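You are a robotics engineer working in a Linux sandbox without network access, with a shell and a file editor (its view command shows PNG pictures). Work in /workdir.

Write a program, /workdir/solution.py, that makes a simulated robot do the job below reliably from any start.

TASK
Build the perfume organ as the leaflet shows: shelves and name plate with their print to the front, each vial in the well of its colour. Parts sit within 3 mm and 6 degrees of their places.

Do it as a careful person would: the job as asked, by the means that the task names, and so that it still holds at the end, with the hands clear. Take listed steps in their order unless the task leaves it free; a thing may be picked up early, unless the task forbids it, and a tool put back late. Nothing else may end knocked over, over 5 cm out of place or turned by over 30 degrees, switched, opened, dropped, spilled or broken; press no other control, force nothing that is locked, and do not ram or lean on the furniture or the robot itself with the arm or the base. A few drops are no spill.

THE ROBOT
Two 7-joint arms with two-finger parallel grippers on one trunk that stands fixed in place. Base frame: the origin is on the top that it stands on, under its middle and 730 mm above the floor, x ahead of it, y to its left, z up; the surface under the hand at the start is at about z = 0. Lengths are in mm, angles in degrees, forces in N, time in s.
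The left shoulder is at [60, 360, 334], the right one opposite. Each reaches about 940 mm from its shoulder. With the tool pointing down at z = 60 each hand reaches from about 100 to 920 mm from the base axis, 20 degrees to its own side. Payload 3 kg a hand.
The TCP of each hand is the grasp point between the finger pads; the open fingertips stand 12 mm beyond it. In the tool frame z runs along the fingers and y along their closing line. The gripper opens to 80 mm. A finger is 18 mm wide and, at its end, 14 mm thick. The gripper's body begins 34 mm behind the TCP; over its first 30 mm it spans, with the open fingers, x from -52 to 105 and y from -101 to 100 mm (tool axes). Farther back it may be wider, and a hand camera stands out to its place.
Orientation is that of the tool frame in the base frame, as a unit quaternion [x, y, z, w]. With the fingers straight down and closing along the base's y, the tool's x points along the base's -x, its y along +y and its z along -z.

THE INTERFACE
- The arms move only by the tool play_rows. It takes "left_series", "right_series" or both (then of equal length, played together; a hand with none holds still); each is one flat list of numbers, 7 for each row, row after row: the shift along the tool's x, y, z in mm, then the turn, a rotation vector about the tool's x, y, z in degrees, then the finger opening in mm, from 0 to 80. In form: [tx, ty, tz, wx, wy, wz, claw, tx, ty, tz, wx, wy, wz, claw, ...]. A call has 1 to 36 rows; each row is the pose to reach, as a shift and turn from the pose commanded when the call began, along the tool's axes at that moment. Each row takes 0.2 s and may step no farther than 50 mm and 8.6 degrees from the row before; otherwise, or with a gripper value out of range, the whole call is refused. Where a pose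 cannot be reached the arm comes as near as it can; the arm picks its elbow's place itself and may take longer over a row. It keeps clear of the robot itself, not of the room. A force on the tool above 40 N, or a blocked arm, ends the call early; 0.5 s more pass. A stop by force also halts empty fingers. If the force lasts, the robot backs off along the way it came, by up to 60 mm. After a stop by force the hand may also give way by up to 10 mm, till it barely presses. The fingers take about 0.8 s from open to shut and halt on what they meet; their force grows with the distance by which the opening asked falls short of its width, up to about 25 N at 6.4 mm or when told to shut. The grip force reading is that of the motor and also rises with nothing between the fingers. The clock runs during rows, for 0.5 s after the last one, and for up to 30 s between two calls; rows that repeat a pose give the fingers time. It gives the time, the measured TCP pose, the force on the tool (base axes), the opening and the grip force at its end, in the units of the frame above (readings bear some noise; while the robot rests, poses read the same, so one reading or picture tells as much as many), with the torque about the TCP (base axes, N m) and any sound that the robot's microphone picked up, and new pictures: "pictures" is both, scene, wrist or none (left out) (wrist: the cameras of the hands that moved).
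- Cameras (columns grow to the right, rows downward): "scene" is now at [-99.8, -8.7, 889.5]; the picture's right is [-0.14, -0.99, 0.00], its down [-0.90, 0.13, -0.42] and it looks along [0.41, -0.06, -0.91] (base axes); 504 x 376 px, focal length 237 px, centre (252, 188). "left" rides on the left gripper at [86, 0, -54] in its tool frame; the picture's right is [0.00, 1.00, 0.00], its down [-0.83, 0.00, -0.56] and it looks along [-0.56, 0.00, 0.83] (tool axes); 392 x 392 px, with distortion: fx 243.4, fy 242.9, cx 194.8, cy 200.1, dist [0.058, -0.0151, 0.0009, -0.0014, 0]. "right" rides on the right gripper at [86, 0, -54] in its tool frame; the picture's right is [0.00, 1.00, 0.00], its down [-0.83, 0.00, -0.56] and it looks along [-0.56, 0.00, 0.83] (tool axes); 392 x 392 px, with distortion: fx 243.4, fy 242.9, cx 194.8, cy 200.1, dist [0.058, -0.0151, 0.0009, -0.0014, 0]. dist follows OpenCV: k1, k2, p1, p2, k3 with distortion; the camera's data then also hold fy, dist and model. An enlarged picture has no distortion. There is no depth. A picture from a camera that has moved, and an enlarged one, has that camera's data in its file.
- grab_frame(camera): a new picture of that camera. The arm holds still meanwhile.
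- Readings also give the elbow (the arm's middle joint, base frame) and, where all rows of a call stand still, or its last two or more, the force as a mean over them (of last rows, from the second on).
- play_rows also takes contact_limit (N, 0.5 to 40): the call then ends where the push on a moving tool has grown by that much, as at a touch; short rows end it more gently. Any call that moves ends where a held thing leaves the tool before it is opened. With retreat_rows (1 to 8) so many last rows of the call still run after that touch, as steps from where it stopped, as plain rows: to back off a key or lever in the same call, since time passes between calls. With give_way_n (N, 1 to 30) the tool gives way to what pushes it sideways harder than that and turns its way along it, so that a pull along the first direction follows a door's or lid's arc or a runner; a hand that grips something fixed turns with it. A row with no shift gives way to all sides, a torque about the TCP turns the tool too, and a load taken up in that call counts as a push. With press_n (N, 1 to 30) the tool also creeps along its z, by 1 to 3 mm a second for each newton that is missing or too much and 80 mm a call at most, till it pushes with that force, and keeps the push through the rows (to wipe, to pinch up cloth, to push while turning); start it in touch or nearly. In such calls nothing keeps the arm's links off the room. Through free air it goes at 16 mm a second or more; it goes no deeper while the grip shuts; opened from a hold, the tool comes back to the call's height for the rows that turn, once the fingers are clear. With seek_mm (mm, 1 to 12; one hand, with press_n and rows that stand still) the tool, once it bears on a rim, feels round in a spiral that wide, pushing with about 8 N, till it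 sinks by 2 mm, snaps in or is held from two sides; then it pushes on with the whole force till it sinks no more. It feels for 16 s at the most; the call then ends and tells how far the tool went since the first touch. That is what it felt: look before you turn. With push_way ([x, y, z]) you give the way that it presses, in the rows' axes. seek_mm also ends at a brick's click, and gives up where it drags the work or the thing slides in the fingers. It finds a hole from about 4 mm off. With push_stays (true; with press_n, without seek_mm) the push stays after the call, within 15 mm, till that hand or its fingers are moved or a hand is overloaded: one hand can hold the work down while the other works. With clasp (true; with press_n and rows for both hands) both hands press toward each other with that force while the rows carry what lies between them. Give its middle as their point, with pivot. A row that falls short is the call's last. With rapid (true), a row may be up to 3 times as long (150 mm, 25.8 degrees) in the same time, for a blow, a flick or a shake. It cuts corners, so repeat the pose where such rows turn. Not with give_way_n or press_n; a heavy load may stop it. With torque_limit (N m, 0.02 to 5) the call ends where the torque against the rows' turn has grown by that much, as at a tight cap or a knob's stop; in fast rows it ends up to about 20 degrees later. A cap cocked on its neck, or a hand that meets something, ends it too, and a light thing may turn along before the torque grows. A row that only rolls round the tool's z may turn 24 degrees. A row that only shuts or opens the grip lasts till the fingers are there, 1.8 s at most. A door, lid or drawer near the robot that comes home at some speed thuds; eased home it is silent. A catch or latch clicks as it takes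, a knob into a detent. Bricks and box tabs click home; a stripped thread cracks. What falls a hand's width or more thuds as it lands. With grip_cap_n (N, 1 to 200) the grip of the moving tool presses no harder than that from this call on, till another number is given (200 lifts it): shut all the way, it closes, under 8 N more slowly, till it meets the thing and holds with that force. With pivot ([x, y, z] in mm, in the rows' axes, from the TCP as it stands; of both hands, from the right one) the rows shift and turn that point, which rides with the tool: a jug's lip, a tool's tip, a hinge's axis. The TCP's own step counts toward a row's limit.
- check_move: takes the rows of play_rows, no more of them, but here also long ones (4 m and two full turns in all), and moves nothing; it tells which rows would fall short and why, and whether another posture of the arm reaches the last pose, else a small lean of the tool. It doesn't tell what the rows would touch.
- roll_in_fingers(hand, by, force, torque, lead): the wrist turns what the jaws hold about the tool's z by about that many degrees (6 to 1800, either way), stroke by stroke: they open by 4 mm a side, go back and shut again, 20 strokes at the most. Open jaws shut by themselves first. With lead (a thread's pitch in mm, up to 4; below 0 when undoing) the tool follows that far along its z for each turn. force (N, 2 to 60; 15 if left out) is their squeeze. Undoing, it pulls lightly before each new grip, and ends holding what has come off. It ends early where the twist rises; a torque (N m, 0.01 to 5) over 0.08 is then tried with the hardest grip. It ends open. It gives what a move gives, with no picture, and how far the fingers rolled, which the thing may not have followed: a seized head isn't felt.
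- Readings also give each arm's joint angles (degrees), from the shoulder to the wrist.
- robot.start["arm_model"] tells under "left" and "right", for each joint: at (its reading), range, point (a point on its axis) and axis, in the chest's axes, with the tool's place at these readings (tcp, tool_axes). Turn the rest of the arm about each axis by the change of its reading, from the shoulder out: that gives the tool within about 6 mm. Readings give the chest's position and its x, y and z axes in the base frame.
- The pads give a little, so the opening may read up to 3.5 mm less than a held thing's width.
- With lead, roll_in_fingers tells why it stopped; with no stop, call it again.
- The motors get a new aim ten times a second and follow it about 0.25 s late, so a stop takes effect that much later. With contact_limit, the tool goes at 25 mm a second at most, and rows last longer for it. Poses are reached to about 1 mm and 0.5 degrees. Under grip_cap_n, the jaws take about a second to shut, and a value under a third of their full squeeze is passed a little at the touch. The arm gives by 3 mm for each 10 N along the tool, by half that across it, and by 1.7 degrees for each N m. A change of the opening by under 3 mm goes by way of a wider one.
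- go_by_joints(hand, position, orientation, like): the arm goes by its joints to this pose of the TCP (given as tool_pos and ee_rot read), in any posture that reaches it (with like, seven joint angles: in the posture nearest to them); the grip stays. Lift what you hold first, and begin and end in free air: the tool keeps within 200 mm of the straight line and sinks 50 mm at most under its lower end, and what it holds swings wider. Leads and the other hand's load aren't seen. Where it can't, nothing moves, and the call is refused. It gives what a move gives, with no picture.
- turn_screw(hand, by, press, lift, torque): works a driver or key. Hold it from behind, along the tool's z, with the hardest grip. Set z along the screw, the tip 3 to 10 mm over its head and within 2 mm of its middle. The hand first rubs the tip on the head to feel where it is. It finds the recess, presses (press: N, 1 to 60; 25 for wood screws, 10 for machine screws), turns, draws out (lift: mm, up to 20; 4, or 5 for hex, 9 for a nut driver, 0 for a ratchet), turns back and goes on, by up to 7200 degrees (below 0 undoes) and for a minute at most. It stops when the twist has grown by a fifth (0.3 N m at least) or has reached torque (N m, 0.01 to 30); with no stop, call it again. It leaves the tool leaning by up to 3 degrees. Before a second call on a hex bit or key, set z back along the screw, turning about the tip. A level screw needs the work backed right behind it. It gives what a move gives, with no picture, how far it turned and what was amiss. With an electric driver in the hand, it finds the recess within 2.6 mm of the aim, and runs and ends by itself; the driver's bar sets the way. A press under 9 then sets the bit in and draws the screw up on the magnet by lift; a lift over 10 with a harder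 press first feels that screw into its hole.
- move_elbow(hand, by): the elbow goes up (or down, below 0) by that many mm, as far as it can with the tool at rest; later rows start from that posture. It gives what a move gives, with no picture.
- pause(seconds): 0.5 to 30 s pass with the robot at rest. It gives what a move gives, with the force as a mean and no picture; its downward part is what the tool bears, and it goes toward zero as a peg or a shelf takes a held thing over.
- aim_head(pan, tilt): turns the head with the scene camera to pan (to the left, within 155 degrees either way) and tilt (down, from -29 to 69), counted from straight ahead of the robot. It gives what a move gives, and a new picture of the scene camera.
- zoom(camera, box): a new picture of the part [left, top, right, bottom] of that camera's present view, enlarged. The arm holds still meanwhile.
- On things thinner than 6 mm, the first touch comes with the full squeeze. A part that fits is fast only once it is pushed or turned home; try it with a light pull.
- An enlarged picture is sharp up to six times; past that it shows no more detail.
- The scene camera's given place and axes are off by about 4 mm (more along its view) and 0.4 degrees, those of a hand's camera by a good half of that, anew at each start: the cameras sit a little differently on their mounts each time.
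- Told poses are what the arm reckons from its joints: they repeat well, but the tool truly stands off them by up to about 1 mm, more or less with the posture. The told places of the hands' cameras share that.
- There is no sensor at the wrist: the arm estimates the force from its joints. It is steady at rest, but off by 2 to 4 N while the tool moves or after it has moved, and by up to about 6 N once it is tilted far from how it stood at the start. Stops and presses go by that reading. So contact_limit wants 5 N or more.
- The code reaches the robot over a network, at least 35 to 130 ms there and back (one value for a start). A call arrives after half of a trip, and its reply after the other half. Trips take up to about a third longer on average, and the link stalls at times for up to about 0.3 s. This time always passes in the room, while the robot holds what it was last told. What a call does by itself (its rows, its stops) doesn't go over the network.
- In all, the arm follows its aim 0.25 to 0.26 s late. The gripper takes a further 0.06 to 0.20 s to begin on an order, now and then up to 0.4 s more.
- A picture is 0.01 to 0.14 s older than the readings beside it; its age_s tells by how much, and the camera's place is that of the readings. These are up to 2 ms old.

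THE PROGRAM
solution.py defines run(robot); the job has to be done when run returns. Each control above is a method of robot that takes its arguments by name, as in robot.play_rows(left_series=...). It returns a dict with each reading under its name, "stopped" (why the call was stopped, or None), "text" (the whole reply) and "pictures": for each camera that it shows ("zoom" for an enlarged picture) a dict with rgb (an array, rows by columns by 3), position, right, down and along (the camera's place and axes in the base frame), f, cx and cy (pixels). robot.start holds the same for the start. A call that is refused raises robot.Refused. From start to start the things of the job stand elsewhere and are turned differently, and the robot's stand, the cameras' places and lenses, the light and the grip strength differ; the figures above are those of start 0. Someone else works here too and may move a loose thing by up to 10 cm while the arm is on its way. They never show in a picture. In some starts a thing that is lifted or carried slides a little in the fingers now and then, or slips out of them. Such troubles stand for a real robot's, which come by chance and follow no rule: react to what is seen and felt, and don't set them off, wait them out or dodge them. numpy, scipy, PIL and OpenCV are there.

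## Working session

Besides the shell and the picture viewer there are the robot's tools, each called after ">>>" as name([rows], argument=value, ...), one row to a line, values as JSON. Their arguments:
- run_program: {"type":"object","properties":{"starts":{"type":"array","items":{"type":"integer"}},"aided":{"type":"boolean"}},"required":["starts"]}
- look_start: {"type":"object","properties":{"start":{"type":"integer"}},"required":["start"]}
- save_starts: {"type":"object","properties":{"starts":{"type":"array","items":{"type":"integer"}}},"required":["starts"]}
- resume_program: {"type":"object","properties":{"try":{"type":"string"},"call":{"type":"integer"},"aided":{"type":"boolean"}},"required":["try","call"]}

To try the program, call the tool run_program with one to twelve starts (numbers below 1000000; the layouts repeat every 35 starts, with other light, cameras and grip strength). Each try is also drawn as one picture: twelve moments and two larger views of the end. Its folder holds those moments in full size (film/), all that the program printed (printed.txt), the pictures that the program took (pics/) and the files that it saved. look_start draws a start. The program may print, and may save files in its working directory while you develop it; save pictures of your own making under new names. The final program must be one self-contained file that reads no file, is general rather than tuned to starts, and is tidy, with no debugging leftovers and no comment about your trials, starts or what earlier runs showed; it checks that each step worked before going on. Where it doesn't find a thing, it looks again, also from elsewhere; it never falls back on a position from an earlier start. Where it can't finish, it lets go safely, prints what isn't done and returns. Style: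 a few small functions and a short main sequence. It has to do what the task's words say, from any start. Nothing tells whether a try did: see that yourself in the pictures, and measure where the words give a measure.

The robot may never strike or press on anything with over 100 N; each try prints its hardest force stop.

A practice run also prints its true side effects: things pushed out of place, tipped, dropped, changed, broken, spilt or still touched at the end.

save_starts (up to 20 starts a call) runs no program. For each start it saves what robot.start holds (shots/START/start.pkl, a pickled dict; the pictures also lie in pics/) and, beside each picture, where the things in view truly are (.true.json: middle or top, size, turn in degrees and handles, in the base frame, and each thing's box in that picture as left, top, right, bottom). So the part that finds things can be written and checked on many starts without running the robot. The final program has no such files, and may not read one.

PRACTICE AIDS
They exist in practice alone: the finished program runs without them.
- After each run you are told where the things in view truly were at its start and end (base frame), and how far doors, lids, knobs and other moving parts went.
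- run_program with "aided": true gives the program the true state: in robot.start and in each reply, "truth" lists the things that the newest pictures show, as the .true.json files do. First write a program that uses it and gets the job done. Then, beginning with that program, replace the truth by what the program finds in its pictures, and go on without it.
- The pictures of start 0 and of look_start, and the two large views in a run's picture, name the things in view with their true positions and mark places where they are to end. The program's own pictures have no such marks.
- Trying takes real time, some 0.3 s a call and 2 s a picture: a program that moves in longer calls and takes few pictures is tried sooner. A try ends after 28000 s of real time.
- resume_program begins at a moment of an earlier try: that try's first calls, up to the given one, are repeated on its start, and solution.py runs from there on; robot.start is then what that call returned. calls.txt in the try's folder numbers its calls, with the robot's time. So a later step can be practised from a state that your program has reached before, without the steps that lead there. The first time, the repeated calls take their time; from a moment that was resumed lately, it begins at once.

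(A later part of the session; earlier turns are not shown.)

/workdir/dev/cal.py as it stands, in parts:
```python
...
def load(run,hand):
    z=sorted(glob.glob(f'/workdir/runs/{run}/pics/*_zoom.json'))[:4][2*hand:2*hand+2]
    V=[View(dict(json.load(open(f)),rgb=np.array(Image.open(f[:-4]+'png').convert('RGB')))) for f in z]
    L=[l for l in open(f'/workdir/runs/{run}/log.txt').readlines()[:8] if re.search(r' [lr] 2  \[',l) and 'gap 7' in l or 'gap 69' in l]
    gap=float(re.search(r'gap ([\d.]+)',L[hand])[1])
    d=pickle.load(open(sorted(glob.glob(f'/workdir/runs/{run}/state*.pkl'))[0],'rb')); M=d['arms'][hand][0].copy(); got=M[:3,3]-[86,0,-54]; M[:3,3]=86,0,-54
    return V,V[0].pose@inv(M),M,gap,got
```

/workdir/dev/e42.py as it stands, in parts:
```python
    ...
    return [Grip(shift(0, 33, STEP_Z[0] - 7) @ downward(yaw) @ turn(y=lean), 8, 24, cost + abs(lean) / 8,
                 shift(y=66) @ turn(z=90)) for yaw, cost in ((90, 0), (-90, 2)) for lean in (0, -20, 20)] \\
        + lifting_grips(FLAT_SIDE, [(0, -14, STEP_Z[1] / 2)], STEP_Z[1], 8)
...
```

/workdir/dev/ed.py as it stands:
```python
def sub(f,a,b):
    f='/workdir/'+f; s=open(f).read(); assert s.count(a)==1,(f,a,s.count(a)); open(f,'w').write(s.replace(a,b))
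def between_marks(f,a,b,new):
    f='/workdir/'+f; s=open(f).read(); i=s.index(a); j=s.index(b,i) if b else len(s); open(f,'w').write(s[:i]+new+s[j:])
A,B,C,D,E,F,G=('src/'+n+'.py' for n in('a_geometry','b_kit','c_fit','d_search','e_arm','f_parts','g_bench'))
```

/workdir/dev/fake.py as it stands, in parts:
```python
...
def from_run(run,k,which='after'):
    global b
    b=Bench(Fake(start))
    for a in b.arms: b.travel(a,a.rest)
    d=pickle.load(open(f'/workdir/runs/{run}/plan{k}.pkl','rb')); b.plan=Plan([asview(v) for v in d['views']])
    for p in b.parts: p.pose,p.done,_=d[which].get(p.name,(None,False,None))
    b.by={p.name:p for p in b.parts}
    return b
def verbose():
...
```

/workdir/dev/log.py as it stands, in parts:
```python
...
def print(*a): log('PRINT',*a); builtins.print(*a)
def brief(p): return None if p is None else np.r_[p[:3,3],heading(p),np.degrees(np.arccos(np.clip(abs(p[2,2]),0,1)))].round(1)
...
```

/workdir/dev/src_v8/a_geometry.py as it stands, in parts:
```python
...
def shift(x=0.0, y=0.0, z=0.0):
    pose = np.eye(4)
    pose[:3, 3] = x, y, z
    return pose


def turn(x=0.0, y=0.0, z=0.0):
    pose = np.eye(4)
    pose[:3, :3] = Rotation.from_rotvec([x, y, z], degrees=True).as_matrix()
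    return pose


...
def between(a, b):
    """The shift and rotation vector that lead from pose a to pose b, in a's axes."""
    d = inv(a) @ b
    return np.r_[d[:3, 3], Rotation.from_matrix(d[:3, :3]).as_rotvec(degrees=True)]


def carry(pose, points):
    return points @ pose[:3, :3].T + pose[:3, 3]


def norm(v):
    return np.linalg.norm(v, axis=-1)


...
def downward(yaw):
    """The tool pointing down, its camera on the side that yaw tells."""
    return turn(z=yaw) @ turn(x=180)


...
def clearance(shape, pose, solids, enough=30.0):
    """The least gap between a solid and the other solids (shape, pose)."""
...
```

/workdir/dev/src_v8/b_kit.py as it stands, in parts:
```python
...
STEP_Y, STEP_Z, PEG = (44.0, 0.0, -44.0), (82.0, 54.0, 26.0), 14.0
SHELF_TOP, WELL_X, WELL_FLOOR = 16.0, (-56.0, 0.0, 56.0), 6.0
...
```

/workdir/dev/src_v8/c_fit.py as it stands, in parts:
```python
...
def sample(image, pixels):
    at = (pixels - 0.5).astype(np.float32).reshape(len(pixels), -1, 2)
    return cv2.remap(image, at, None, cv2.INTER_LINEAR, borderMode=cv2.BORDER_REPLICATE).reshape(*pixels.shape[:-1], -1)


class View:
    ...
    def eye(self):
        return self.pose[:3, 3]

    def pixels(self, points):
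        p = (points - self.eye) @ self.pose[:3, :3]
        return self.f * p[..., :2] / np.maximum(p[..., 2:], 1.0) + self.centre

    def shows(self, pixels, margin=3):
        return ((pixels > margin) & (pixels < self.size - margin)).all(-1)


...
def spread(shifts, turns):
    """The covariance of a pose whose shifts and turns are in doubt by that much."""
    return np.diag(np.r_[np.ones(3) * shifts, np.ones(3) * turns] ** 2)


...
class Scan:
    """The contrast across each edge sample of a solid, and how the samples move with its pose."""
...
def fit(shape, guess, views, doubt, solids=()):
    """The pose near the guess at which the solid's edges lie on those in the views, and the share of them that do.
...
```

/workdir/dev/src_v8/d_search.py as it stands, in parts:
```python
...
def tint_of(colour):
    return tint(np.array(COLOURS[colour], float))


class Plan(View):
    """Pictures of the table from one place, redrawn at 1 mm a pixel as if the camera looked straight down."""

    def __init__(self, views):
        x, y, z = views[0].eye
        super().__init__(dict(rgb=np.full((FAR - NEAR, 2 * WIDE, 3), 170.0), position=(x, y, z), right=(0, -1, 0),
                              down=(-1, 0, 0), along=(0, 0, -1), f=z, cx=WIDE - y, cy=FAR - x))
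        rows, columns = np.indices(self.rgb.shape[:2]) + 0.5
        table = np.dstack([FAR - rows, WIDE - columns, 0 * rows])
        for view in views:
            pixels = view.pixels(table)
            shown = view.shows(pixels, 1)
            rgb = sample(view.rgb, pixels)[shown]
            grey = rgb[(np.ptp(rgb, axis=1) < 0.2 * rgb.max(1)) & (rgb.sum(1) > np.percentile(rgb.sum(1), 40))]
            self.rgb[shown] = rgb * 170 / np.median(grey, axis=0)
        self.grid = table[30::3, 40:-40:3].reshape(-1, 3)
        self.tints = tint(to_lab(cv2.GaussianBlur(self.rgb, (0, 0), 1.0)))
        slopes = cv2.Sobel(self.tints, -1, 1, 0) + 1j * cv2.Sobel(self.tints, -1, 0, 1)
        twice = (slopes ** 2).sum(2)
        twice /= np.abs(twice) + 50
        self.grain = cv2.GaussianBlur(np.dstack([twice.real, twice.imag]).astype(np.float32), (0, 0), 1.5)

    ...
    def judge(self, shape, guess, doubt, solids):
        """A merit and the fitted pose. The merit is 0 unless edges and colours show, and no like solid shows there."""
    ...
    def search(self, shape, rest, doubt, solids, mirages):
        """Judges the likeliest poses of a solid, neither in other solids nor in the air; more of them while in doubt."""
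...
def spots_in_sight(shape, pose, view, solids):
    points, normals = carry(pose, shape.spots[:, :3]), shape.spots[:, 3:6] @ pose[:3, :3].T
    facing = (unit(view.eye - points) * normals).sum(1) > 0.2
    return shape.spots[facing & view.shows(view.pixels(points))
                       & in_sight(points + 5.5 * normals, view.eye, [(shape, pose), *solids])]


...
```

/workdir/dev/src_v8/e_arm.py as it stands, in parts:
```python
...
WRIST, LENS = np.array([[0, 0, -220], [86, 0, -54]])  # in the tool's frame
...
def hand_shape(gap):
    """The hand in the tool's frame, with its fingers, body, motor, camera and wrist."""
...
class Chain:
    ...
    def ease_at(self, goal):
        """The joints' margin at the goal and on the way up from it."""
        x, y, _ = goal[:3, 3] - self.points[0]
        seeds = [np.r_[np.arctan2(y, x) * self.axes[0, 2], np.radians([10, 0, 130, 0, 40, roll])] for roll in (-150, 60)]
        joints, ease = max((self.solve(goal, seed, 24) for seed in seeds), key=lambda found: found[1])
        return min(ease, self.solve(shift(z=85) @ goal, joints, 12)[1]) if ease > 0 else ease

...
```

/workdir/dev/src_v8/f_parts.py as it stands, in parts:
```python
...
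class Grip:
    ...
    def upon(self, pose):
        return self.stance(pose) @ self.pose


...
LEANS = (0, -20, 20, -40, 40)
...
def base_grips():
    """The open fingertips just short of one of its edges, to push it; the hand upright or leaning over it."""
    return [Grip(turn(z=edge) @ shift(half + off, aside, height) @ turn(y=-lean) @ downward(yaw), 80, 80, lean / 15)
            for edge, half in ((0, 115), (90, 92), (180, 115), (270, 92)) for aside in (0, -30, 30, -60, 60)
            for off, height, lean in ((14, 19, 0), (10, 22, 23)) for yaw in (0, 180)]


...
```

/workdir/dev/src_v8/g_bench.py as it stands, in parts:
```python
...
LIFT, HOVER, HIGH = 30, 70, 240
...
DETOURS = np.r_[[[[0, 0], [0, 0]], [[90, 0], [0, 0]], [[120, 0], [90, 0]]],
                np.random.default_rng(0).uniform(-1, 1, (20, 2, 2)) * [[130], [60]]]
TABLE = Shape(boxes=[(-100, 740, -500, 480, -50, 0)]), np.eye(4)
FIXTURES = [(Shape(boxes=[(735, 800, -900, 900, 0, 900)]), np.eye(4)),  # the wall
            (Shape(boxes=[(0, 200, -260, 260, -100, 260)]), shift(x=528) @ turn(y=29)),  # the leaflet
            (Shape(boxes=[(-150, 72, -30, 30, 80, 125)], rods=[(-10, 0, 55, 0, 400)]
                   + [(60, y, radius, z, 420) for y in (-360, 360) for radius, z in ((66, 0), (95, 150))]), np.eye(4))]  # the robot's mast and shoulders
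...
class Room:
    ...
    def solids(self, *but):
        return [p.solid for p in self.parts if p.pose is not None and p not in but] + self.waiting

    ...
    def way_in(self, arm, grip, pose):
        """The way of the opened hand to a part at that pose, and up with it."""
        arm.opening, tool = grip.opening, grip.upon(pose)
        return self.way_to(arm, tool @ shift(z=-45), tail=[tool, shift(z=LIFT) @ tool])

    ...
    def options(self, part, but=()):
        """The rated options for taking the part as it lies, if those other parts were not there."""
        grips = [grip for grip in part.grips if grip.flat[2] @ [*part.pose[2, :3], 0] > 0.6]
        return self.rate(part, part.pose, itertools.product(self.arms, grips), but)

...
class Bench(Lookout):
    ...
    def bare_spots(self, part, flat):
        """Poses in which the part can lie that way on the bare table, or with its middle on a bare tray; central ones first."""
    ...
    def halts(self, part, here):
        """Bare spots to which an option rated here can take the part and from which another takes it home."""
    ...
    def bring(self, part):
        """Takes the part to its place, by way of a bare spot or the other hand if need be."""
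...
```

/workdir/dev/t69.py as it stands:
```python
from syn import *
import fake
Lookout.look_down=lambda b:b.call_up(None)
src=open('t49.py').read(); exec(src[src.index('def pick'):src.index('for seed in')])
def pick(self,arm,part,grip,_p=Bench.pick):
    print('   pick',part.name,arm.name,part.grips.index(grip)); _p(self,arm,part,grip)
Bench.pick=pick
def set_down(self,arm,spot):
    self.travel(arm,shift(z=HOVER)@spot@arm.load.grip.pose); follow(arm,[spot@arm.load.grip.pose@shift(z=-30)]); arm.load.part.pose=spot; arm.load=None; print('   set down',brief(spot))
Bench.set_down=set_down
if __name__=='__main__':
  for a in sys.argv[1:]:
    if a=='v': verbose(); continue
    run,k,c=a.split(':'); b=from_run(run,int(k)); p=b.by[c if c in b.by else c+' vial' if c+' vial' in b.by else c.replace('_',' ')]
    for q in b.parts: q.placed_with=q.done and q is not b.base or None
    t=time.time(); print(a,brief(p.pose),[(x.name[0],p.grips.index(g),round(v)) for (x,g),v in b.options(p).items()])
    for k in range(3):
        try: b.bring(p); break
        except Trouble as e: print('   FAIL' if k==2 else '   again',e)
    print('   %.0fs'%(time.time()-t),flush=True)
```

```bash
cd /workdir/runs; for r in 22 24 46 23; do echo == $r; grep -vE "^ *[0-9]+ +[0-9]+ #[0-9]+ +(l|r) |elbow|seen .*vial" 047_start$r/log.txt | grep -vE "fit [0-9]+ (left|right) side|fit [0-9]+ organ" | cut -c1-170 | head -32; done
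```

```text
== 22
  69   37 #27   fit 1 base 0.97 d [-2.16  6.89  1.05 -0.04 -0.32  0.51] at [386.1  64.6  -0.1 -86.4   0.3]
  69   37 #27   head off [6.76 2.52 0.  ] [-3.01 -1.69  1.37] [-2.02  0.78  0.23]
  69   37 #27 survey 1
 320   46 #34   seen left side [ 319.1 -318.6    3.7 -111.3    0.4] False
 320   46 #34   seen right side [ 302.9 -361.9    2.9 -111.4    0.6] False
 320   46 #34   seen cream shelf [622.6 297.2  23.1  11.3   7.1] False
 320   46 #34   seen rose shelf [425.5 397.    7.9  90.7   0.8] False
 320   46 #34   seen teal shelf [340.  347.7   8.1 -88.4   0.8] False
 320   46 #34   seen name plate [477.  349.2   3.8 -89.3   1.2] False
 320   46 #34 install left side
 320   46 #34 route left side
 344   46 #36   -> left [ 0. 33. 75. -0. -0. 90.] 
 368   91 #47 pick left left side
 383  101 #55 put left
 449  133 #81   sits [-0.21 -0.41 -0.15 -0.21  0.18  0.02]
 449  133 #81 install right side
 449  133 #81 route right side
 451  133 #83   -> left [ 0. 33. 75. -0. -0. 90.] 
 459  139 #88   check: left hand would fall short: row 2, 3 (row 2: the arm would meet the other arm; short by 20.0 mm and 0.0 degrees; no clear posture reaches the last 
 466  142 #94 pick left right side
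 482  152 #102 put left
 554  184 #128   sits [ 0.24  0.05 -1.2  -0.19  0.15 -0.01]
 554  184 #128 install cream shelf
 554  184 #128 route cream shelf
 577  193 #136 PRINT no hand can move the cream shelf as things stand
 577  193 #136 survey 2
 608  193 #140 install cream shelf
 608  193 #140 route cream shelf
 637  193 #144 PRINT no hand can move the cream shelf as things stand
 637  193 #144 survey 3
 681  193 #148 install cream shelf
 681  193 #148 route cream shelf
== 24
  72   38 #27   fit 1 base 1.00 d [-8.95 -3.44 -0.35 -0.17 -0.11 -0.01] at [307.9  -4.7   0.5 178.    0.2]
  72   38 #27   head off [9.06 3.12 0.  ] [-1.2   0.82 -2.89] [ 1.53 -2.91 -0.72]
  72   38 #27 survey 1
 343  119 #57   NOTE hand plans 2
 343  119 #57   seen left side [ 265.4 -351.9    4.  -113.9    0.5] False
 343  119 #57   seen right side [ 243.8 -391.8    4.1 -113.9    0.3] False
 343  119 #57   seen cream shelf [212.6 350.4   8.   76.4   0.8] False
 343  119 #57   seen rose shelf [129.5  74.5   6.5 -84.3   4.2] False
 343  119 #57   seen teal shelf [298.  266.1   9.1 -89.5   0.8] False
 343  119 #57   seen name plate [435.9 265.    3.9 -90.5   1.3] False
 343  119 #57 install left side
 343  119 #57 route left side
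 356  129 #61   check: left hand would fall short: row 26, 28 (row 26: the arm would meet the other arm; short by 28.0 mm and 1.0 degrees; no clear posture reaches the la
 358  129 #62   check: left hand would fall short: row 26, 27, 28 (row 26: the arm would meet the other arm; short by 42.0 mm and 2.0 degrees; no clear posture reaches th
 361  129 #63   check: left hand would fall short: row 26, 27, 28, 29 (row 26: the arm would meet the other arm; short by 40.0 mm and 2.0 degrees; no clear posture reache
 376  132 #71   check: left hand would fall short: row 26, 28 (row 26: the arm would meet the other arm; short by 47.0 mm and 2.0 degrees; no clear posture reaches the la
 378  132 #72   check: left hand would fall short: row 26, 27, 28 (row 26: the arm would meet the other arm; short by 46.0 mm and 2.0 degrees; no clear posture reaches th
 381  132 #73   check: left hand would fall short: row 26, 27, 28, 29 (row 26: the arm would meet the other arm; short by 45.0 mm and 2.0 degrees; no clear posture reache
 383  132 #74   check: left hand would fall short: row 26, 28 (row 26: the arm would meet the other arm; short by 47.0 mm and 2.0 degrees; no clear posture reaches the la
 385  132 #75   check: left hand would fall short: row 26, 27, 28 (row 26: the arm would meet the other arm; short by 46.0 mm and 2.0 degrees; no clear posture reaches th
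 388  132 #76   check: left hand would fall short: row 26, 27, 28, 29 (row 26: the arm would meet the other arm; short by 45.0 mm and 2.0 degrees; no clear posture reache
 390  132 #77   check: left hand would fall short: row 26, 28 (row 26: the arm would meet the other arm; short by 47.0 mm and 2.0 degrees; no clear posture reaches the la
 393  132 #78   check: left hand would fall short: row 26, 27, 28 (row 26: the arm would meet the other arm; short by 46.0 mm and 2.0 degrees; no clear posture reaches th
 395  132 #79   check: left hand would fall short: row 26, 27, 28, 29 (row 26: the arm would meet the other arm; short by 45.0 mm and 2.0 degrees; no clear posture reache
 398  132 #80   check: left hand would fall short: row 26, 28 (row 26: the arm would meet the other arm; short by 47.0 mm and 2.0 degrees; no clear posture reaches the la
 400  132 #81   check: left hand would fall short: row 26, 27, 28 (row 26: the arm would meet the other arm; short by 46.0 mm and 2.0 degrees; no clear posture reaches th
 402  132 #82   check: left hand would fall short: row 26, 27, 28, 29 (row 26: the arm would meet the other arm; short by 45.0 mm and 2.0 degrees; no clear posture reache
 404  132 #83   check: left hand would fall short: row 26, 28 (row 26: the arm would meet the other arm; short by 28.0 mm and 4.0 degrees; no clear posture reaches the la
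 407  132 #84   check: left hand would fall short: row 26, 27, 28 (row 26: the arm would meet the other arm; short by 38.0 mm and 5.0 degrees; no clear posture reaches th
 409  132 #85   check: left hand would fall short: row 26, 27, 28, 29 (row 26: the arm would meet the other arm; short by 48.0 mm and 7.0 degrees; no clear posture reache
 411  132 #86   check: left hand would fall short: row 26, 28 (row 26: the arm would meet the other arm; short by 47.0 mm and 2.0 degrees; no clear posture reaches the la
 414  132 #87   check: left hand would fall short: row 26, 27, 28 (row 26: the arm would meet the other arm; short by 46.0 mm and 2.0 degrees; no clear posture reaches th
== 46
  79   43 #27   fit 1 base 0.99 d [ 4.06 -0.11  4.    0.21 -0.47  0.68] at [314.6   2.2   0.2   1.5   0.5]
  79   43 #27   head off [ 4.06 -0.05  0.  ] [ 1.32  0.51 -3.2 ] [ 0.6   0.87 -2.52]
  79   43 #27 survey 1
 455  138 #57   NOTE hand plans 2
 455  138 #57   seen left side [ 369.1 -338.3    3.9  -86.9    0.5] False
 455  138 #57   seen right side [ 371.9 -384.     3.5  -87.1    0.6] False
 455  138 #57   seen cream shelf [ 222.9  340.1    7.6 -140.6    5.7] False
 455  138 #57   seen rose shelf [414.3 250.2   8.3 -94.7   2. ] False
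 455  138 #57   seen teal shelf [345.1 255.2   8.8 -94.6   1.6] False
 455  138 #57   seen name plate [481.5 243.6   3.3 -95.6   2. ] False
 455  138 #57 install left side
 455  138 #57 route left side
 463  138 #59   -> right [  0.    33.    75.   -15.69  15.69  89.  ] 
 480  152 #69 pick right left side
 497  163 #77 put right
 573  196 #103   sits [ 0.02  0.1  -0.13 -0.26  0.08 -0.16]
 573  196 #103 install right side
 573  196 #103 route right side
 576  196 #105   -> right [  0.    33.    75.   -15.69 -15.69 -89.  ] 
 599  212 #116 pick right right side
 616  223 #124 put right
 688  257 #150   sits [ 0.14  0.57 -0.32  0.12 -0.3   0.21]
 688  257 #150 install cream shelf
 688  257 #150 route cream shelf
 720  267 #157 PRINT no hand can move the cream shelf as things stand
 720  267 #157 survey 2
 759  267 #161 install cream shelf
 759  267 #161 route cream shelf
 790  267 #165 PRINT no hand can move the cream shelf as things stand
 790  267 #165 survey 3
 824  267 #169 install cream shelf
 824  267 #169 route cream shelf
== 23
  67   36 #27   fit 1 base 1.00 d [ 1.18  2.99 -2.81 -0.05  0.23  0.31] at [256.8  32.   -0.1   2.6   0.2]
  67   36 #27   head off [1.06 3.04 0.  ] [ 1.38 -1.11 -1.48] [ 2.05 -1.8  -4.28]
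  67   36 #27 survey 1
 170   45 #34   seen left side [ 377.2 -360.7    4.3  -80.5    0.5] False
 170   45 #34   seen right side [ 369.3 -315.     4.2  -80.3    0.4] False
 170   45 #34   seen cream shelf [ 230.5  310.     8.6 -123.2    6.7] False
 170   45 #34   seen rose shelf [416.8 301.1   7.7 -90.4   1.3] False
 170   45 #34   seen teal shelf [346.3 302.7   7.6 -90.4   1.5] False
 170   45 #34   seen name plate [484.9 298.    3.8 -91.1   0.8] False
 170   45 #34 install left side
 219   84 #49   fit 2 base 1.00 d [ 0.74 -0.04  0.19  0.12 -0.01 -0.18] at [257.6  32.    0.1   2.4   0.1]
 224   89 #52 survey 2
 289   99 #60   NOTE base [183.4 -34.    2.8   6.    0. ] True
 310   99 #64 route left side
 318   99 #70   -> right [  0.    33.    75.   -15.69  15.69  89.  ] ('NOTE spot', array([ 510., -400.,    0.,  135.,    0.]))
 337  139 #81 pick right left side
 352  149 #89 set_down right
 384  165 #97 route left side
 397  170 #106   -> right [  0.    33.    75.   -15.69 -15.69 -89.  ] ('NOTE spot', array([390.,   0.,   0.,   0.,   0.]))
 410  179 #116 pick right left side
 424  190 #124 set_down right
 466  208 #133 route left side
 488  218 #143   -> right [  0.    33.    75.    15.69 -15.69  89.  ] ('NOTE spot', array([ 510., -400.,    0.,  135.,    0.]))
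 505  229 #153 pick right left side
 519  239 #161 set_down right
 550  255 #169 route left side
 565  261 #178   -> right [  0.    33.    75.   -15.69 -15.69 -89.  ] ('NOTE spot', array([390.,   0.,   0.,   0.,   0.]))
 578  270 #188 pick right left side
 592  280 #196 set_down right
 629  298 #205 PRINT the left side cannot be got into a good grip
 629  298 #205 survey 3
 738  348 #223   NOTE hand plans 1
```

```bash
cd /workdir/dev; python3 - <<'E'
import cv2,numpy as np
ims=[cv2.resize(cv2.imread(f'/workdir/runs/047_start{s}/plan1.jpg'),None,fx=.8,fy=.8,interpolation=cv2.INTER_AREA) for s in (22,23,24,46)]
cv2.imwrite('m.png',np.vstack([np.hstack(ims[:2]),np.hstack(ims[2:])]))
E
```

```text
(no output)
```

View /workdir/dev/m.png

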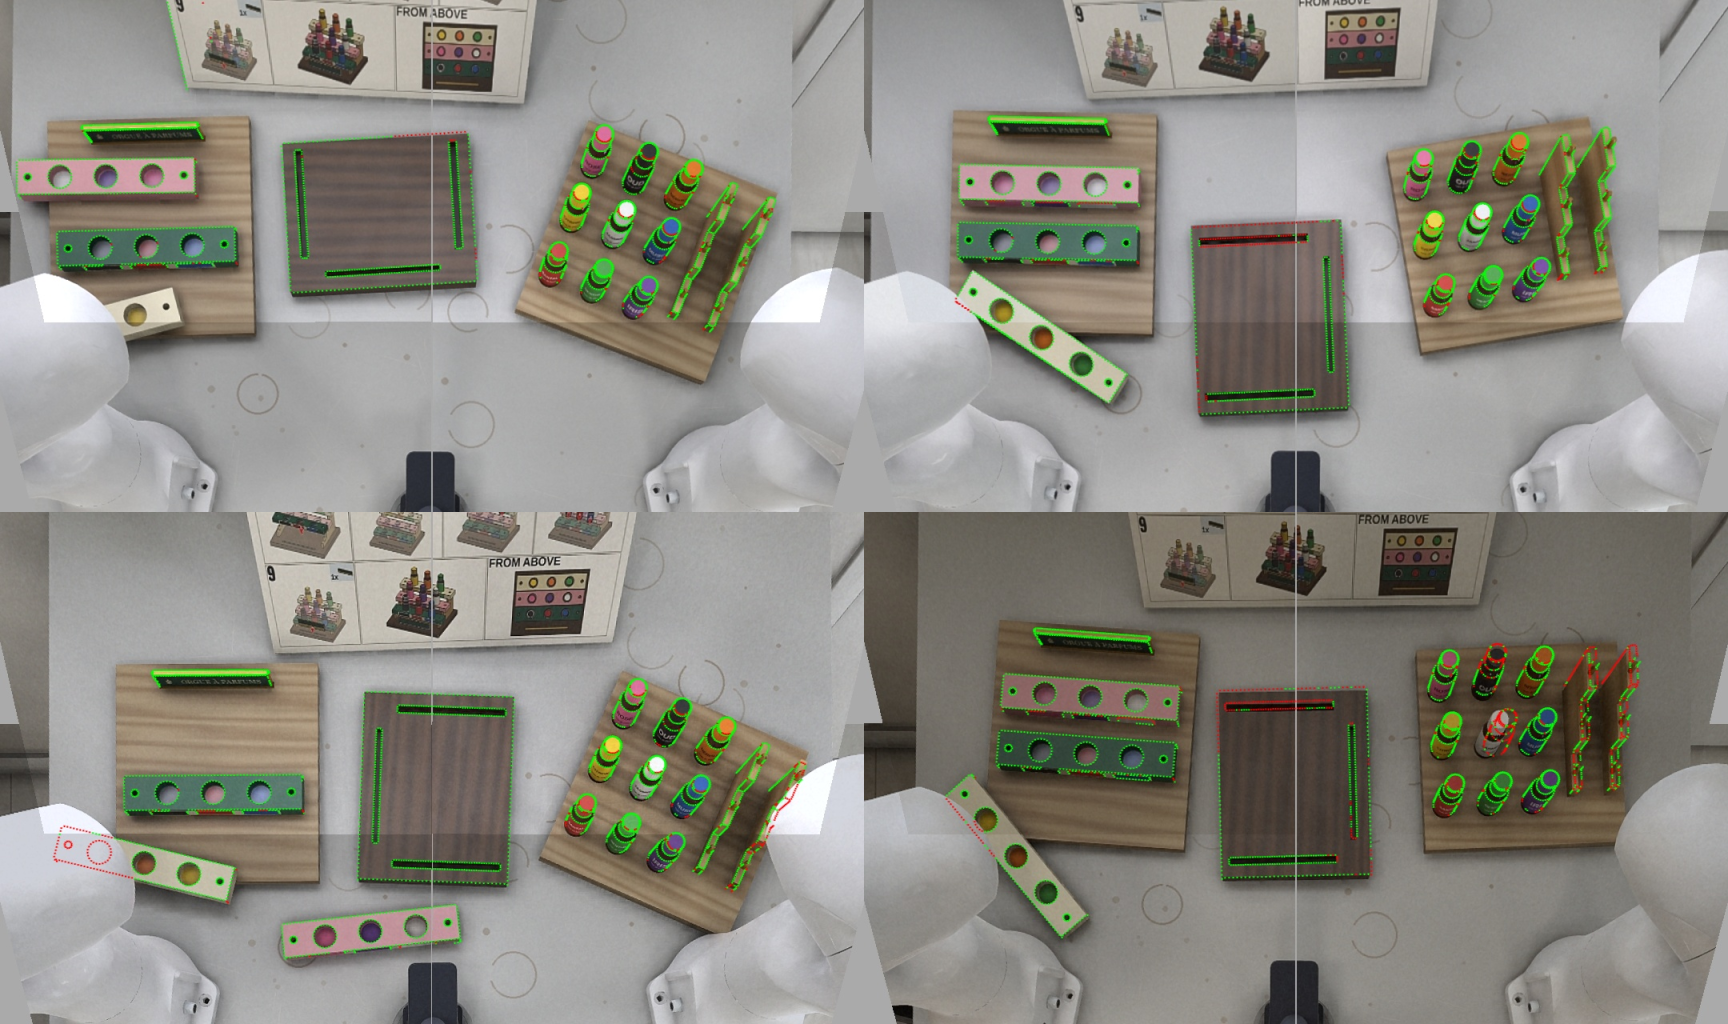

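```bash
cd /workdir/dev; export OMP_NUM_THREADS=1 OPENBLAS_NUM_THREADS=1; cat > t80.py <<'E'
from fake import *
d=pickle.load(open('/workdir/runs/047_start21/plan1.pkl','rb'))
for v in d['views']:
    rgb=v['rgb'].reshape(-1,3).astype(float); ok=(np.ptp(rgb,axis=1)<.2*rgb.max(1))&(rgb.sum(1)>np.percentile(rgb.sum(1),40)); print(ok.mean().round(3),np.median(rgb,0),np.percentile(rgb.sum(1),[40,60,90]))
cv2.imwrite('m.png',np.hstack([v['rgb'] for v in d['views']])[...,::-1])
def table(b,p,pose,grips,tag):
    for arm in b.arms:
        row=[]
        for key,g in grips:
            tool=g.upon(pose); gap=clearance(hand_shape(g.opening),tool,b.solids(p)+FIXTURES+[TABLE],8)
            crowd=max([280,230]-norm((carry(tool,np.array([WRIST,LENS]))-arm.shoulder*[1,-1,1])[:,:2]))
            e=arm.chain.ease_at(tool)
            if e>0 and gap>-3: row.append((key,round(e),round(gap),round(max(crowd,0))))
        print(tag,arm.name,row)
for run,pose in (('047_start22',shift(238,414,12)@turn(z=105)),('047_start46',None)):
    b=from_run(run,2); p=b.by['cream shelf']; pose=p.pose if pose is None else pose
    grips=[((x,yaw,lean),Grip(shift(x,0,SHELF_TOP+2)@downward(yaw)@turn(y=lean),42,54,righting=.6)) for x in (-85,-45,0,45,85) for yaw in (0,180) for lean in (0,-20,20,-40,40,-50,50,-60,60)]
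    table(b,p,pose,grips,run)
b=from_run('047_start24',1)
for n in ('left side','right side'):
    p=b.by[n]; grips=[((yaw,lean),Grip(shift(0,33,STEP_Z[0]-7)@downward(yaw)@turn(y=lean),8,24)) for yaw in (90,-90) for lean in (0,-20,20,-35,35,-50,50,-65,65)]
    table(b,p,p.pose,grips,n)
b=from_run('047_start23',2); p=b.base
grips=[((aside,lean,yaw),Grip(turn(z=180)@shift(115+off,aside,h)@turn(y=-lean)@downward(yaw),80,80)) for aside in (0,-30,30,-60,60) for off,h,lean in ((14,19,0),(10,22,23),(6,22,40)) for yaw in (0,180)]
table(b,p,p.pose,grips,'base')
E
python3 t80.py; grep -E "route|->|PRINT|NOTE" ../runs/040_start11/log.txt | grep -A6 "cream shelf" | head -12 | cut -c1-150
```

```text
0.0 [232. 172. 138.] [527. 554. 624.]
0.026 [243. 182. 146.] [529. 600. 636.]
0.017 [207. 147. 113.] [398. 503. 596.]
0.015 [220. 153. 111.] [455. 515. 604.]
047_start22 left [((-85, 0, 40), 1, 8, 0), ((-85, 0, 50), 6, 6, 0), ((-85, 0, 60), 11, 5, 0), ((-85, 180, -40), 1, -3, 0), ((-45, 0, 50), 1, 8, 0), ((-45, 0, 60), 6, 5, 0), ((0, 0, -60), 2, 4, 0), ((0, 0, 60), 1, 5, 0), ((0, 180, 60), 2, 6, 0), ((45, 0, -50), 3, 8, 0), ((45, 0, -60), 8, 8, 0), ((45, 180, 50), 2, 8, 0), ((45, 180, 60), 8, 8, 0), ((85, 0, -40), 2, 8, 0), ((85, 0, -50), 8, 8, 0), ((85, 0, -60), 13, 8, 0), ((85, 180, 40), 2, 8, 0), ((85, 180, 50), 8, 8, 0), ((85, 180, 60), 13, 8, 0)]
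047_start22 right [((-85, 0, 0), 7, 8, 78), ((-85, 0, -20), 5, 8, 94), ((-85, 0, 20), 8, 8, 43), ((-85, 0, 40), 20, 8, 38), ((-85, 0, 50), 33, 6, 33), ((-85, 0, 60), 44, 5, 27), ((-85, 180, 0), 45, 8, 78), ((-85, 180, -20), 48, 8, 38), ((-85, 180, 20), 30, 8, 94), ((-85, 180, -40), 29, -3, 0), ((-45, 0, 0), 7, 8, 90), ((-45, 0, 20), 7, 8, 62), ((-45, 0, 40), 18, 8, 44), ((-45, 0, 50), 24, 8, 42), ((-45, 0, 60), 38, 5, 39), ((-45, 180, 0), 38, 8, 90), ((-45, 180, -20), 44, 8, 62), ((-45, 180, -40), 32, -3, 21), ((0, 0, 0), 4, 8, 94), ((0, 0, 20), 5, 8, 82), ((0, 0, 40), 11, 8, 50), ((0, 0, 50), 22, 8, 43), ((0, 0, 60), 25, 5, 44), ((0, 180, 0), 24, 8, 94), ((0, 180, -20), 37, 8, 82), ((0, 180, -40), 34, -3, 50), ((45, 0, 20), 2, 8, 93), ((45, 0, 40), 2, 8, 73), ((45, 0, 50), 19, 8, 60), ((45, 0, 60), 14, 6, 48), ((45, 180, -20), 27, 8, 93), ((45, 180, -40), 28, -3, 73), ((85, 0, 50), 11, 8, 79), ((85, 0, 60), 12, 7, 69), ((85, 180, -40), 19, -3, 87)]
047_start46 left [((-85, 0, 40), 10, 8, 0), ((-85, 0, 50), 17, 6, 0), ((-85, 0, 60), 23, 6, 0), ((-85, 180, -40), 10, 3, 0), ((-45, 0, 40), 4, 8, 0), ((-45, 0, 50), 10, 8, 0), ((-45, 0, 60), 16, 7, 0), ((-45, 180, -40), 4, 1, 0), ((0, 0, 50), 3, 8, 0), ((0, 0, 60), 9, 6, 0), ((45, 0, 60), 2, 4, 0)]
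047_start46 right [((-85, 0, 0), 29, 8, 71), ((-85, 180, 0), 29, 8, 64), ((-45, 0, 0), 38, 8, 97), ((-45, 180, 0), 38, 8, 97), ((0, 0, 0), 45, 4, 131), ((0, 0, 20), 34, 8, 106), ((0, 180, 0), 45, 4, 131), ((0, 180, -20), 34, 8, 72), ((45, 0, 40), 19, 1, 111)]
left side left [((90, 0), 42, 5, 43), ((90, 20), 47, 4, 110), ((-90, 0), 42, 5, 70), ((-90, -20), 47, 4, 110)]
left side right [((90, -20), 2, 4, 0), ((90, -35), 12, 4, 0), ((90, -50), 21, 4, 0), ((90, -65), 30, 0, 0), ((-90, 20), 2, 4, 0), ((-90, 35), 12, 4, 0), ((-90, 50), 21, 4, 0), ((-90, 65), 30, 0, 0)]
right side left [((90, 0), 30, 5, 61), ((-90, 0), 30, 5, 94)]
right side right [((90, -35), 10, 4, 0), ((90, -50), 19, 2, 0), ((90, -65), 28, -2, 0), ((-90, 35), 10, 4, 0), ((-90, 50), 19, 2, 0), ((-90, 65), 28, -2, 0)]
base left [((30, 40, 0), 30, 1, 0), ((60, 40, 0), 35, 3, 0)]
base right [((30, 40, 0), 10, 1, 0), ((60, 40, 0), 5, 3, 0)]
 428  178 #119 route cream shelf
 461  193 #132   -> left [-85.   0.  18.  -0. -40.   0.] ('NOTE spot', array([270., 250.,  12.,  90.,   0.]))
 506  219 #152 PRINT stopped in row 15 (left hand): the held thing left the tool; the commanded pose is now the measured one
 581  225 #159   NOTE cream shelf [256.2 287.5   9.5 176.7  11.3] False
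 581  225 #159 route cream shelf
 614  225 #165   -> right [  0.     0.    18.   -31.26  -0.   177.27] ('NOTE spot', array([150., -50.,   0.,  90.,   0.]))
 674  304 #192 route cream shelf
 688  312 #196   -> left [-28.   0.  19.  -0.  -0.  90.] 
 759  362 #237 route rose shelf
 768  371 #241   -> right [ 28.   0.  19.  -0.   0. -90.] 
 835  424 #283 route teal shelf
 839  424 #285   -> right [ 28.   0.  19.  -0.   0. -90.] 
```

View /workdir/dev/m.png

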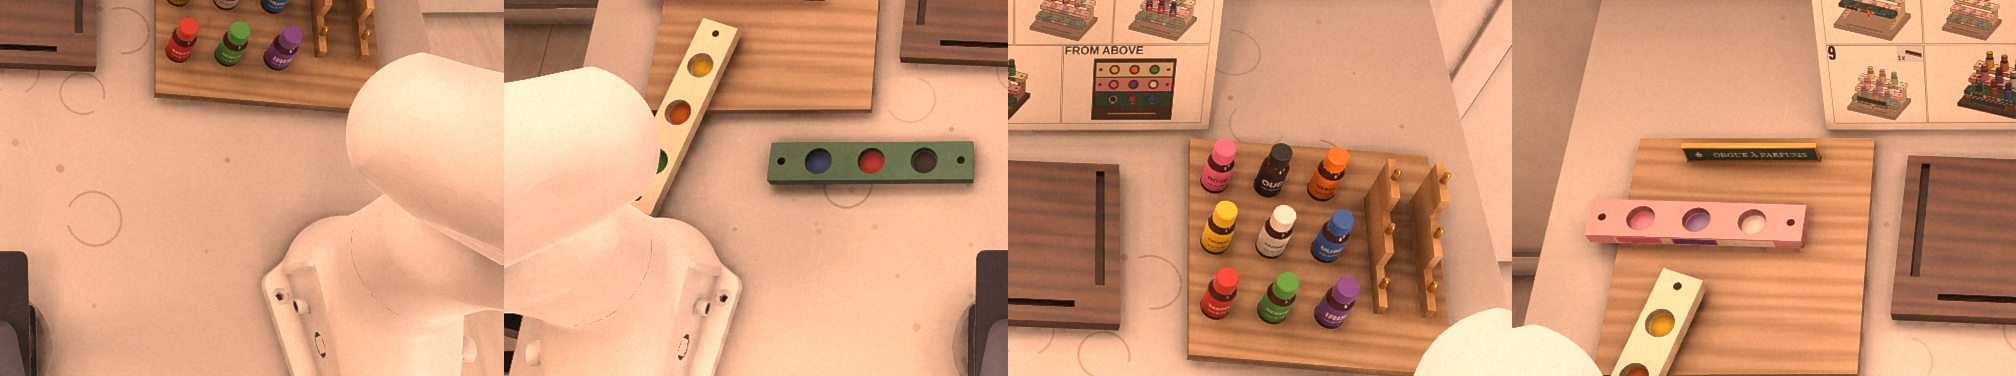

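```bash
cd /workdir/dev; export OMP_NUM_THREADS=1 OPENBLAS_NUM_THREADS=1; cat > e65.py <<'E'
from ed import *
between_marks(D,'        for view in views:\n            pixels = view.pixels(table)','        self.grid =','''        shown = [view.shows(view.pixels(table), 1) for view in views]
        pieces = [sample(view.rgb, view.pixels(table))[where] for view, where in zip(views, shown)]
        cast = np.median(np.vstack([brighter(rgb) for rgb in pieces]), axis=0)
        for where, rgb in zip(shown, pieces):
            balanced = brighter(rgb) / cast
            grey = np.vstack([[1, 1, 1], balanced[np.ptp(balanced, axis=1) < 0.2 * balanced.max(1)]])
            self.rgb[where] = rgb * 170 / cast / np.median(grey, axis=0)
''')
sub(D,'''class Plan(View):''','''def brighter(rgb):
    """The brighter pixels, most of which show the grey table."""
    return rgb[np.argsort(rgb.sum(1))[int(0.4 * len(rgb)):]]


class Plan(View):''')
sub(F,'for lean in (0, -20, 20)] \\','for lean in (0, -20, 20, -35, 35, -50, 50)] \\')
sub(F,'''for x in (0, -45, 45, -85, 85) for yaw in (0, 180) for lean in LEANS] \\''','''for x in (0, -45, 45, -85, 85) for yaw in (0, 180) for lean in LEANS + ((50, 60) if x * (yaw - 90) > 0 else ())] \\''')
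sub(F,'((14, 19, 0), (10, 22, 23))','((14, 19, 0), (10, 22, 23), (7, 22, 40))')
E
python3 e65.py; cat > t81.py <<'E'
from t69 import *
b=from_run('047_start46',2); p=b.by['cream shelf']
for q in b.parts: q.placed_with=q.done and q is not b.base or None
print([(x.name[0],between(np.eye(4),g.pose@turn(x=180)).round().tolist(),round(v)) for (x,g),v in b.options(p).items()])
print('bare',len(list(b.bare_spots(p,np.eye(4)))), 'halts',len(b.halts(p,b.options(p))))
cv2.imwrite('m.png',np.hstack([np.clip(b.plan.rgb,0,255).astype(np.uint8)[...,::-1],np.dstack([(np.abs(b.plan.tints-tint_of('table')).max(2)<6.5)*255,(np.abs(b.plan.tints-tint_of('tray')).max(2)<6.5)*255,b.plan.rgb[...,0]*0]).astype(np.uint8)]))
verbose()
try: b.bring(p)
except Trouble as e: print(e)
E
timeout 200 python3 t81.py 2>&1 | cut -c1-400 | head -40
```

```text
[('l', [-45.0, 0.0, 18.0, -0.0, -50.0, 0.0], 3), ('l', [-45.0, 0.0, 18.0, -0.0, -60.0, 0.0], 6), ('l', [-85.0, 0.0, 18.0, -0.0, -40.0, 0.0], 2), ('l', [-85.0, 0.0, 18.0, -0.0, -50.0, 0.0], 5), ('l', [-85.0, 0.0, 18.0, -0.0, -60.0, 0.0], 3), ('l', [-85.0, 0.0, 18.0, -62.0, -0.0, 169.0], -4), ('r', [0.0, 0.0, 18.0, -31.0, -0.0, 177.0], -1), ('r', [-85.0, 0.0, 18.0, -0.0, 0.0, 0.0], -5), ('r', [-85.0
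bare 39 halts 7
 ok left None [ 220.  800.  420. -120.] [ 281.09  390.47   58.6  -142.75] 0.1s (18, 12)
 ok left 19 [ 256.29  368.84   57.91 -142.75] [270.  205.   99.5  90. ] 0.7s (41, 12)
 ok left None [ 220.  800.  420. -120.] [ 281.09  390.47   58.6  -142.75] 0.1s (18, 12)
 ok left 19 [ 256.29  368.84   57.91 -142.75] [270.  205.   99.5  90. ] 0.7s (41, 12)
   pick cream shelf left 19
 ok left None [ 220.  800.  420. -120.] [ 281.09  390.47   58.6  -142.75] 0.1s (16, 16)
 ok left 19 [ 256.29  368.84   57.91 -142.75] [270.  205.   99.5  90. ] 0.5s (22, 17)
   set down [270.  250.   11.5  90.    0.    0. ]
 ok left None [270.   182.02  48.78  90.  ] [ 220.  800.  420. -120.] 0.1s (32, 23)
 ok right None [ 220. -800.  420.  120.] [270.  222.   75.5   0. ] 0.1s (45, 20)
 ok right 0 [270.  222.   60.5   0. ] [285.04  61.61 176.93 -88.52] 0.2s (60, 20)
 ok right None [ 220. -800.  420.  120.] [270.  222.   75.5   0. ] 0.1s (45, 20)
 ok right 0 [270.  222.   60.5   0. ] [285.04  61.61 176.93 -88.52] 0.2s (60, 20)
   pick cream shelf right 0
 ok right None [ 220. -800.  420.  120.] [270.  222.   75.5   0. ] 0.1s (43, 20)
 ok right 0 [270.  222.   60.5   0. ] [285.52  43.07 176.93 -88.52] 0.0s (14, 30)
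   put right
```

View /workdir/dev/m.png

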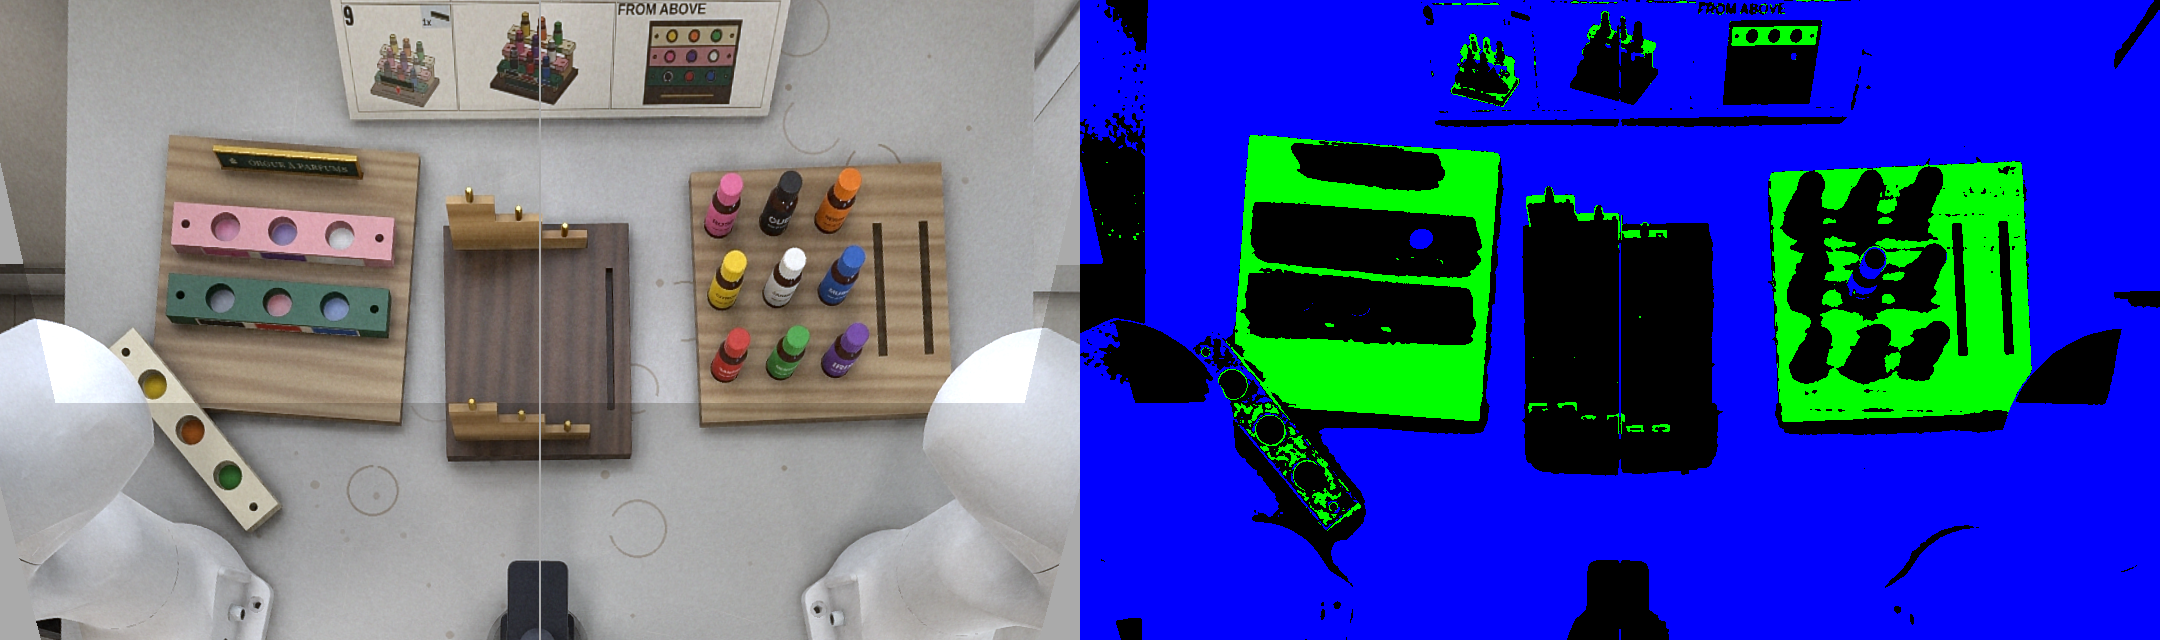

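```bash
cd /workdir/dev; export OMP_NUM_THREADS=1 OPENBLAS_NUM_THREADS=1; cat > e66.py <<'E'
from ed import *
sub(F,'''LEANS + ((50, 60) if x * (yaw - 90) > 0 else ())] \\''','''LEANS + (52,) * (x * (yaw - 90) > 5000)] \\''')
sub(G,'''tail=[tool, shift(z=LIFT) @ tool])''','''tail=[tool, shift(z=LIFT) @ tool], detours=DETOURS[:3])''')
E
python3 e66.py; cat > t82.py <<'E'
from syn import *
b=from_run('047_start22',1); P=b.plan; p=b.by['cream shelf']; sol=b.solids(p)+FIXTURES
def tell(pose,tag):
    m,q=P.judge(p.shape,pose,spread((3,3,1.5),(10,4,2)),sol); _,s=fit(p.shape,q,[P],spread(.3,.3),sol); sp=spots_in_sight(p.shape,q,P,sol)
    print(tag,brief(q),'merit %.2f share %.2f'%(m,s),'spots',len(sp),'of',len(p.shape.spots),'edges',len(Scan(p.shape,q,P,sol,0).at),'of',len(p.shape.edges))
tell(p.pose,'false'); tell(shift(244,415,10)@turn(z=105),'true')
for q in b.parts[1:]:
    if q is not p: so=b.solids(q)+FIXTURES; print(q.name,len(spots_in_sight(q.shape,q.pose,P,so)),len(q.shape.spots),len(Scan(q.shape,q.pose,P,so,0).at),len(q.shape.edges))
for r in p.rests[:2]: print([(round(m,2),brief(q)[:4].tolist()) for m,q in sorted(P.search(p.shape,r,spread((3,3,1.5),(10,4,2)),sol,()),key=lambda r:-r[0])[:4]])
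E
python3 t82.py & grep -hE -A12 "\-> (left|right) \[ *-?85\." ../runs/04[0-7]_*/log.txt | grep -E "\-> (left|right) \[ *-?85|PRINT|set_down" | cut -c1-120 | head -40; wait
```

```text
 461  193 #132   -> left [-85.   0.  18.  -0. -40.   0.] ('NOTE spot', array([270., 250.,  12.,  90.,   0.]))
 403  211 #139   -> right [ 85.   0.  18.  -0.  -0. 180.] ('NOTE spot', array([174., 150.,   0., -90.,   0.]))
 729  270 #210   -> right [-85.   0.  18.  -0. -20.   0.] ('NOTE spot', array([222. , -50. ,  -0.5, -90. ,   0. ]))
 541  245 #166   -> right [-85.     0.    18.   -31.26  -0.   177.27] ('NOTE spot', array([ 510. , -400. ,   -0.5,   45.
false [622.39 297.62  23.14  12.19 179.45  -0.02] merit 1.74 share 1.00 spots 9 of 36 edges 24 of 466
true [241.45 414.46   9.54 104.92   0.72   0.14] merit 0.00 share 0.47 spots 15 of 36 edges 196 of 466
left side 6 18 222 358
right side 6 18 219 358
rose shelf 18 36 230 466
teal shelf 18 36 265 466
yellow vial 12 28 164 192
orange vial 13 28 168 192
green vial 12 28 154 192
pink vial 13 28 168 192
purple vial 13 28 160 192
white vial 13 28 164 192
black vial 13 28 169 192
red vial 10 28 154 192
blue vial 13 28 161 192
name plate 21 28 228 423
[]
[(np.float64(0.0), [231.64, 390.07, 39.42, 96.8]), (np.float64(0.0), [228.96, 396.62, 39.82, 101.71]), (np.float64(0.0), [422.5, 192.07, 40.89, 177.46]), (np.float64(0.0), [391.52, 192.86, 39.21, 179.69])]
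```

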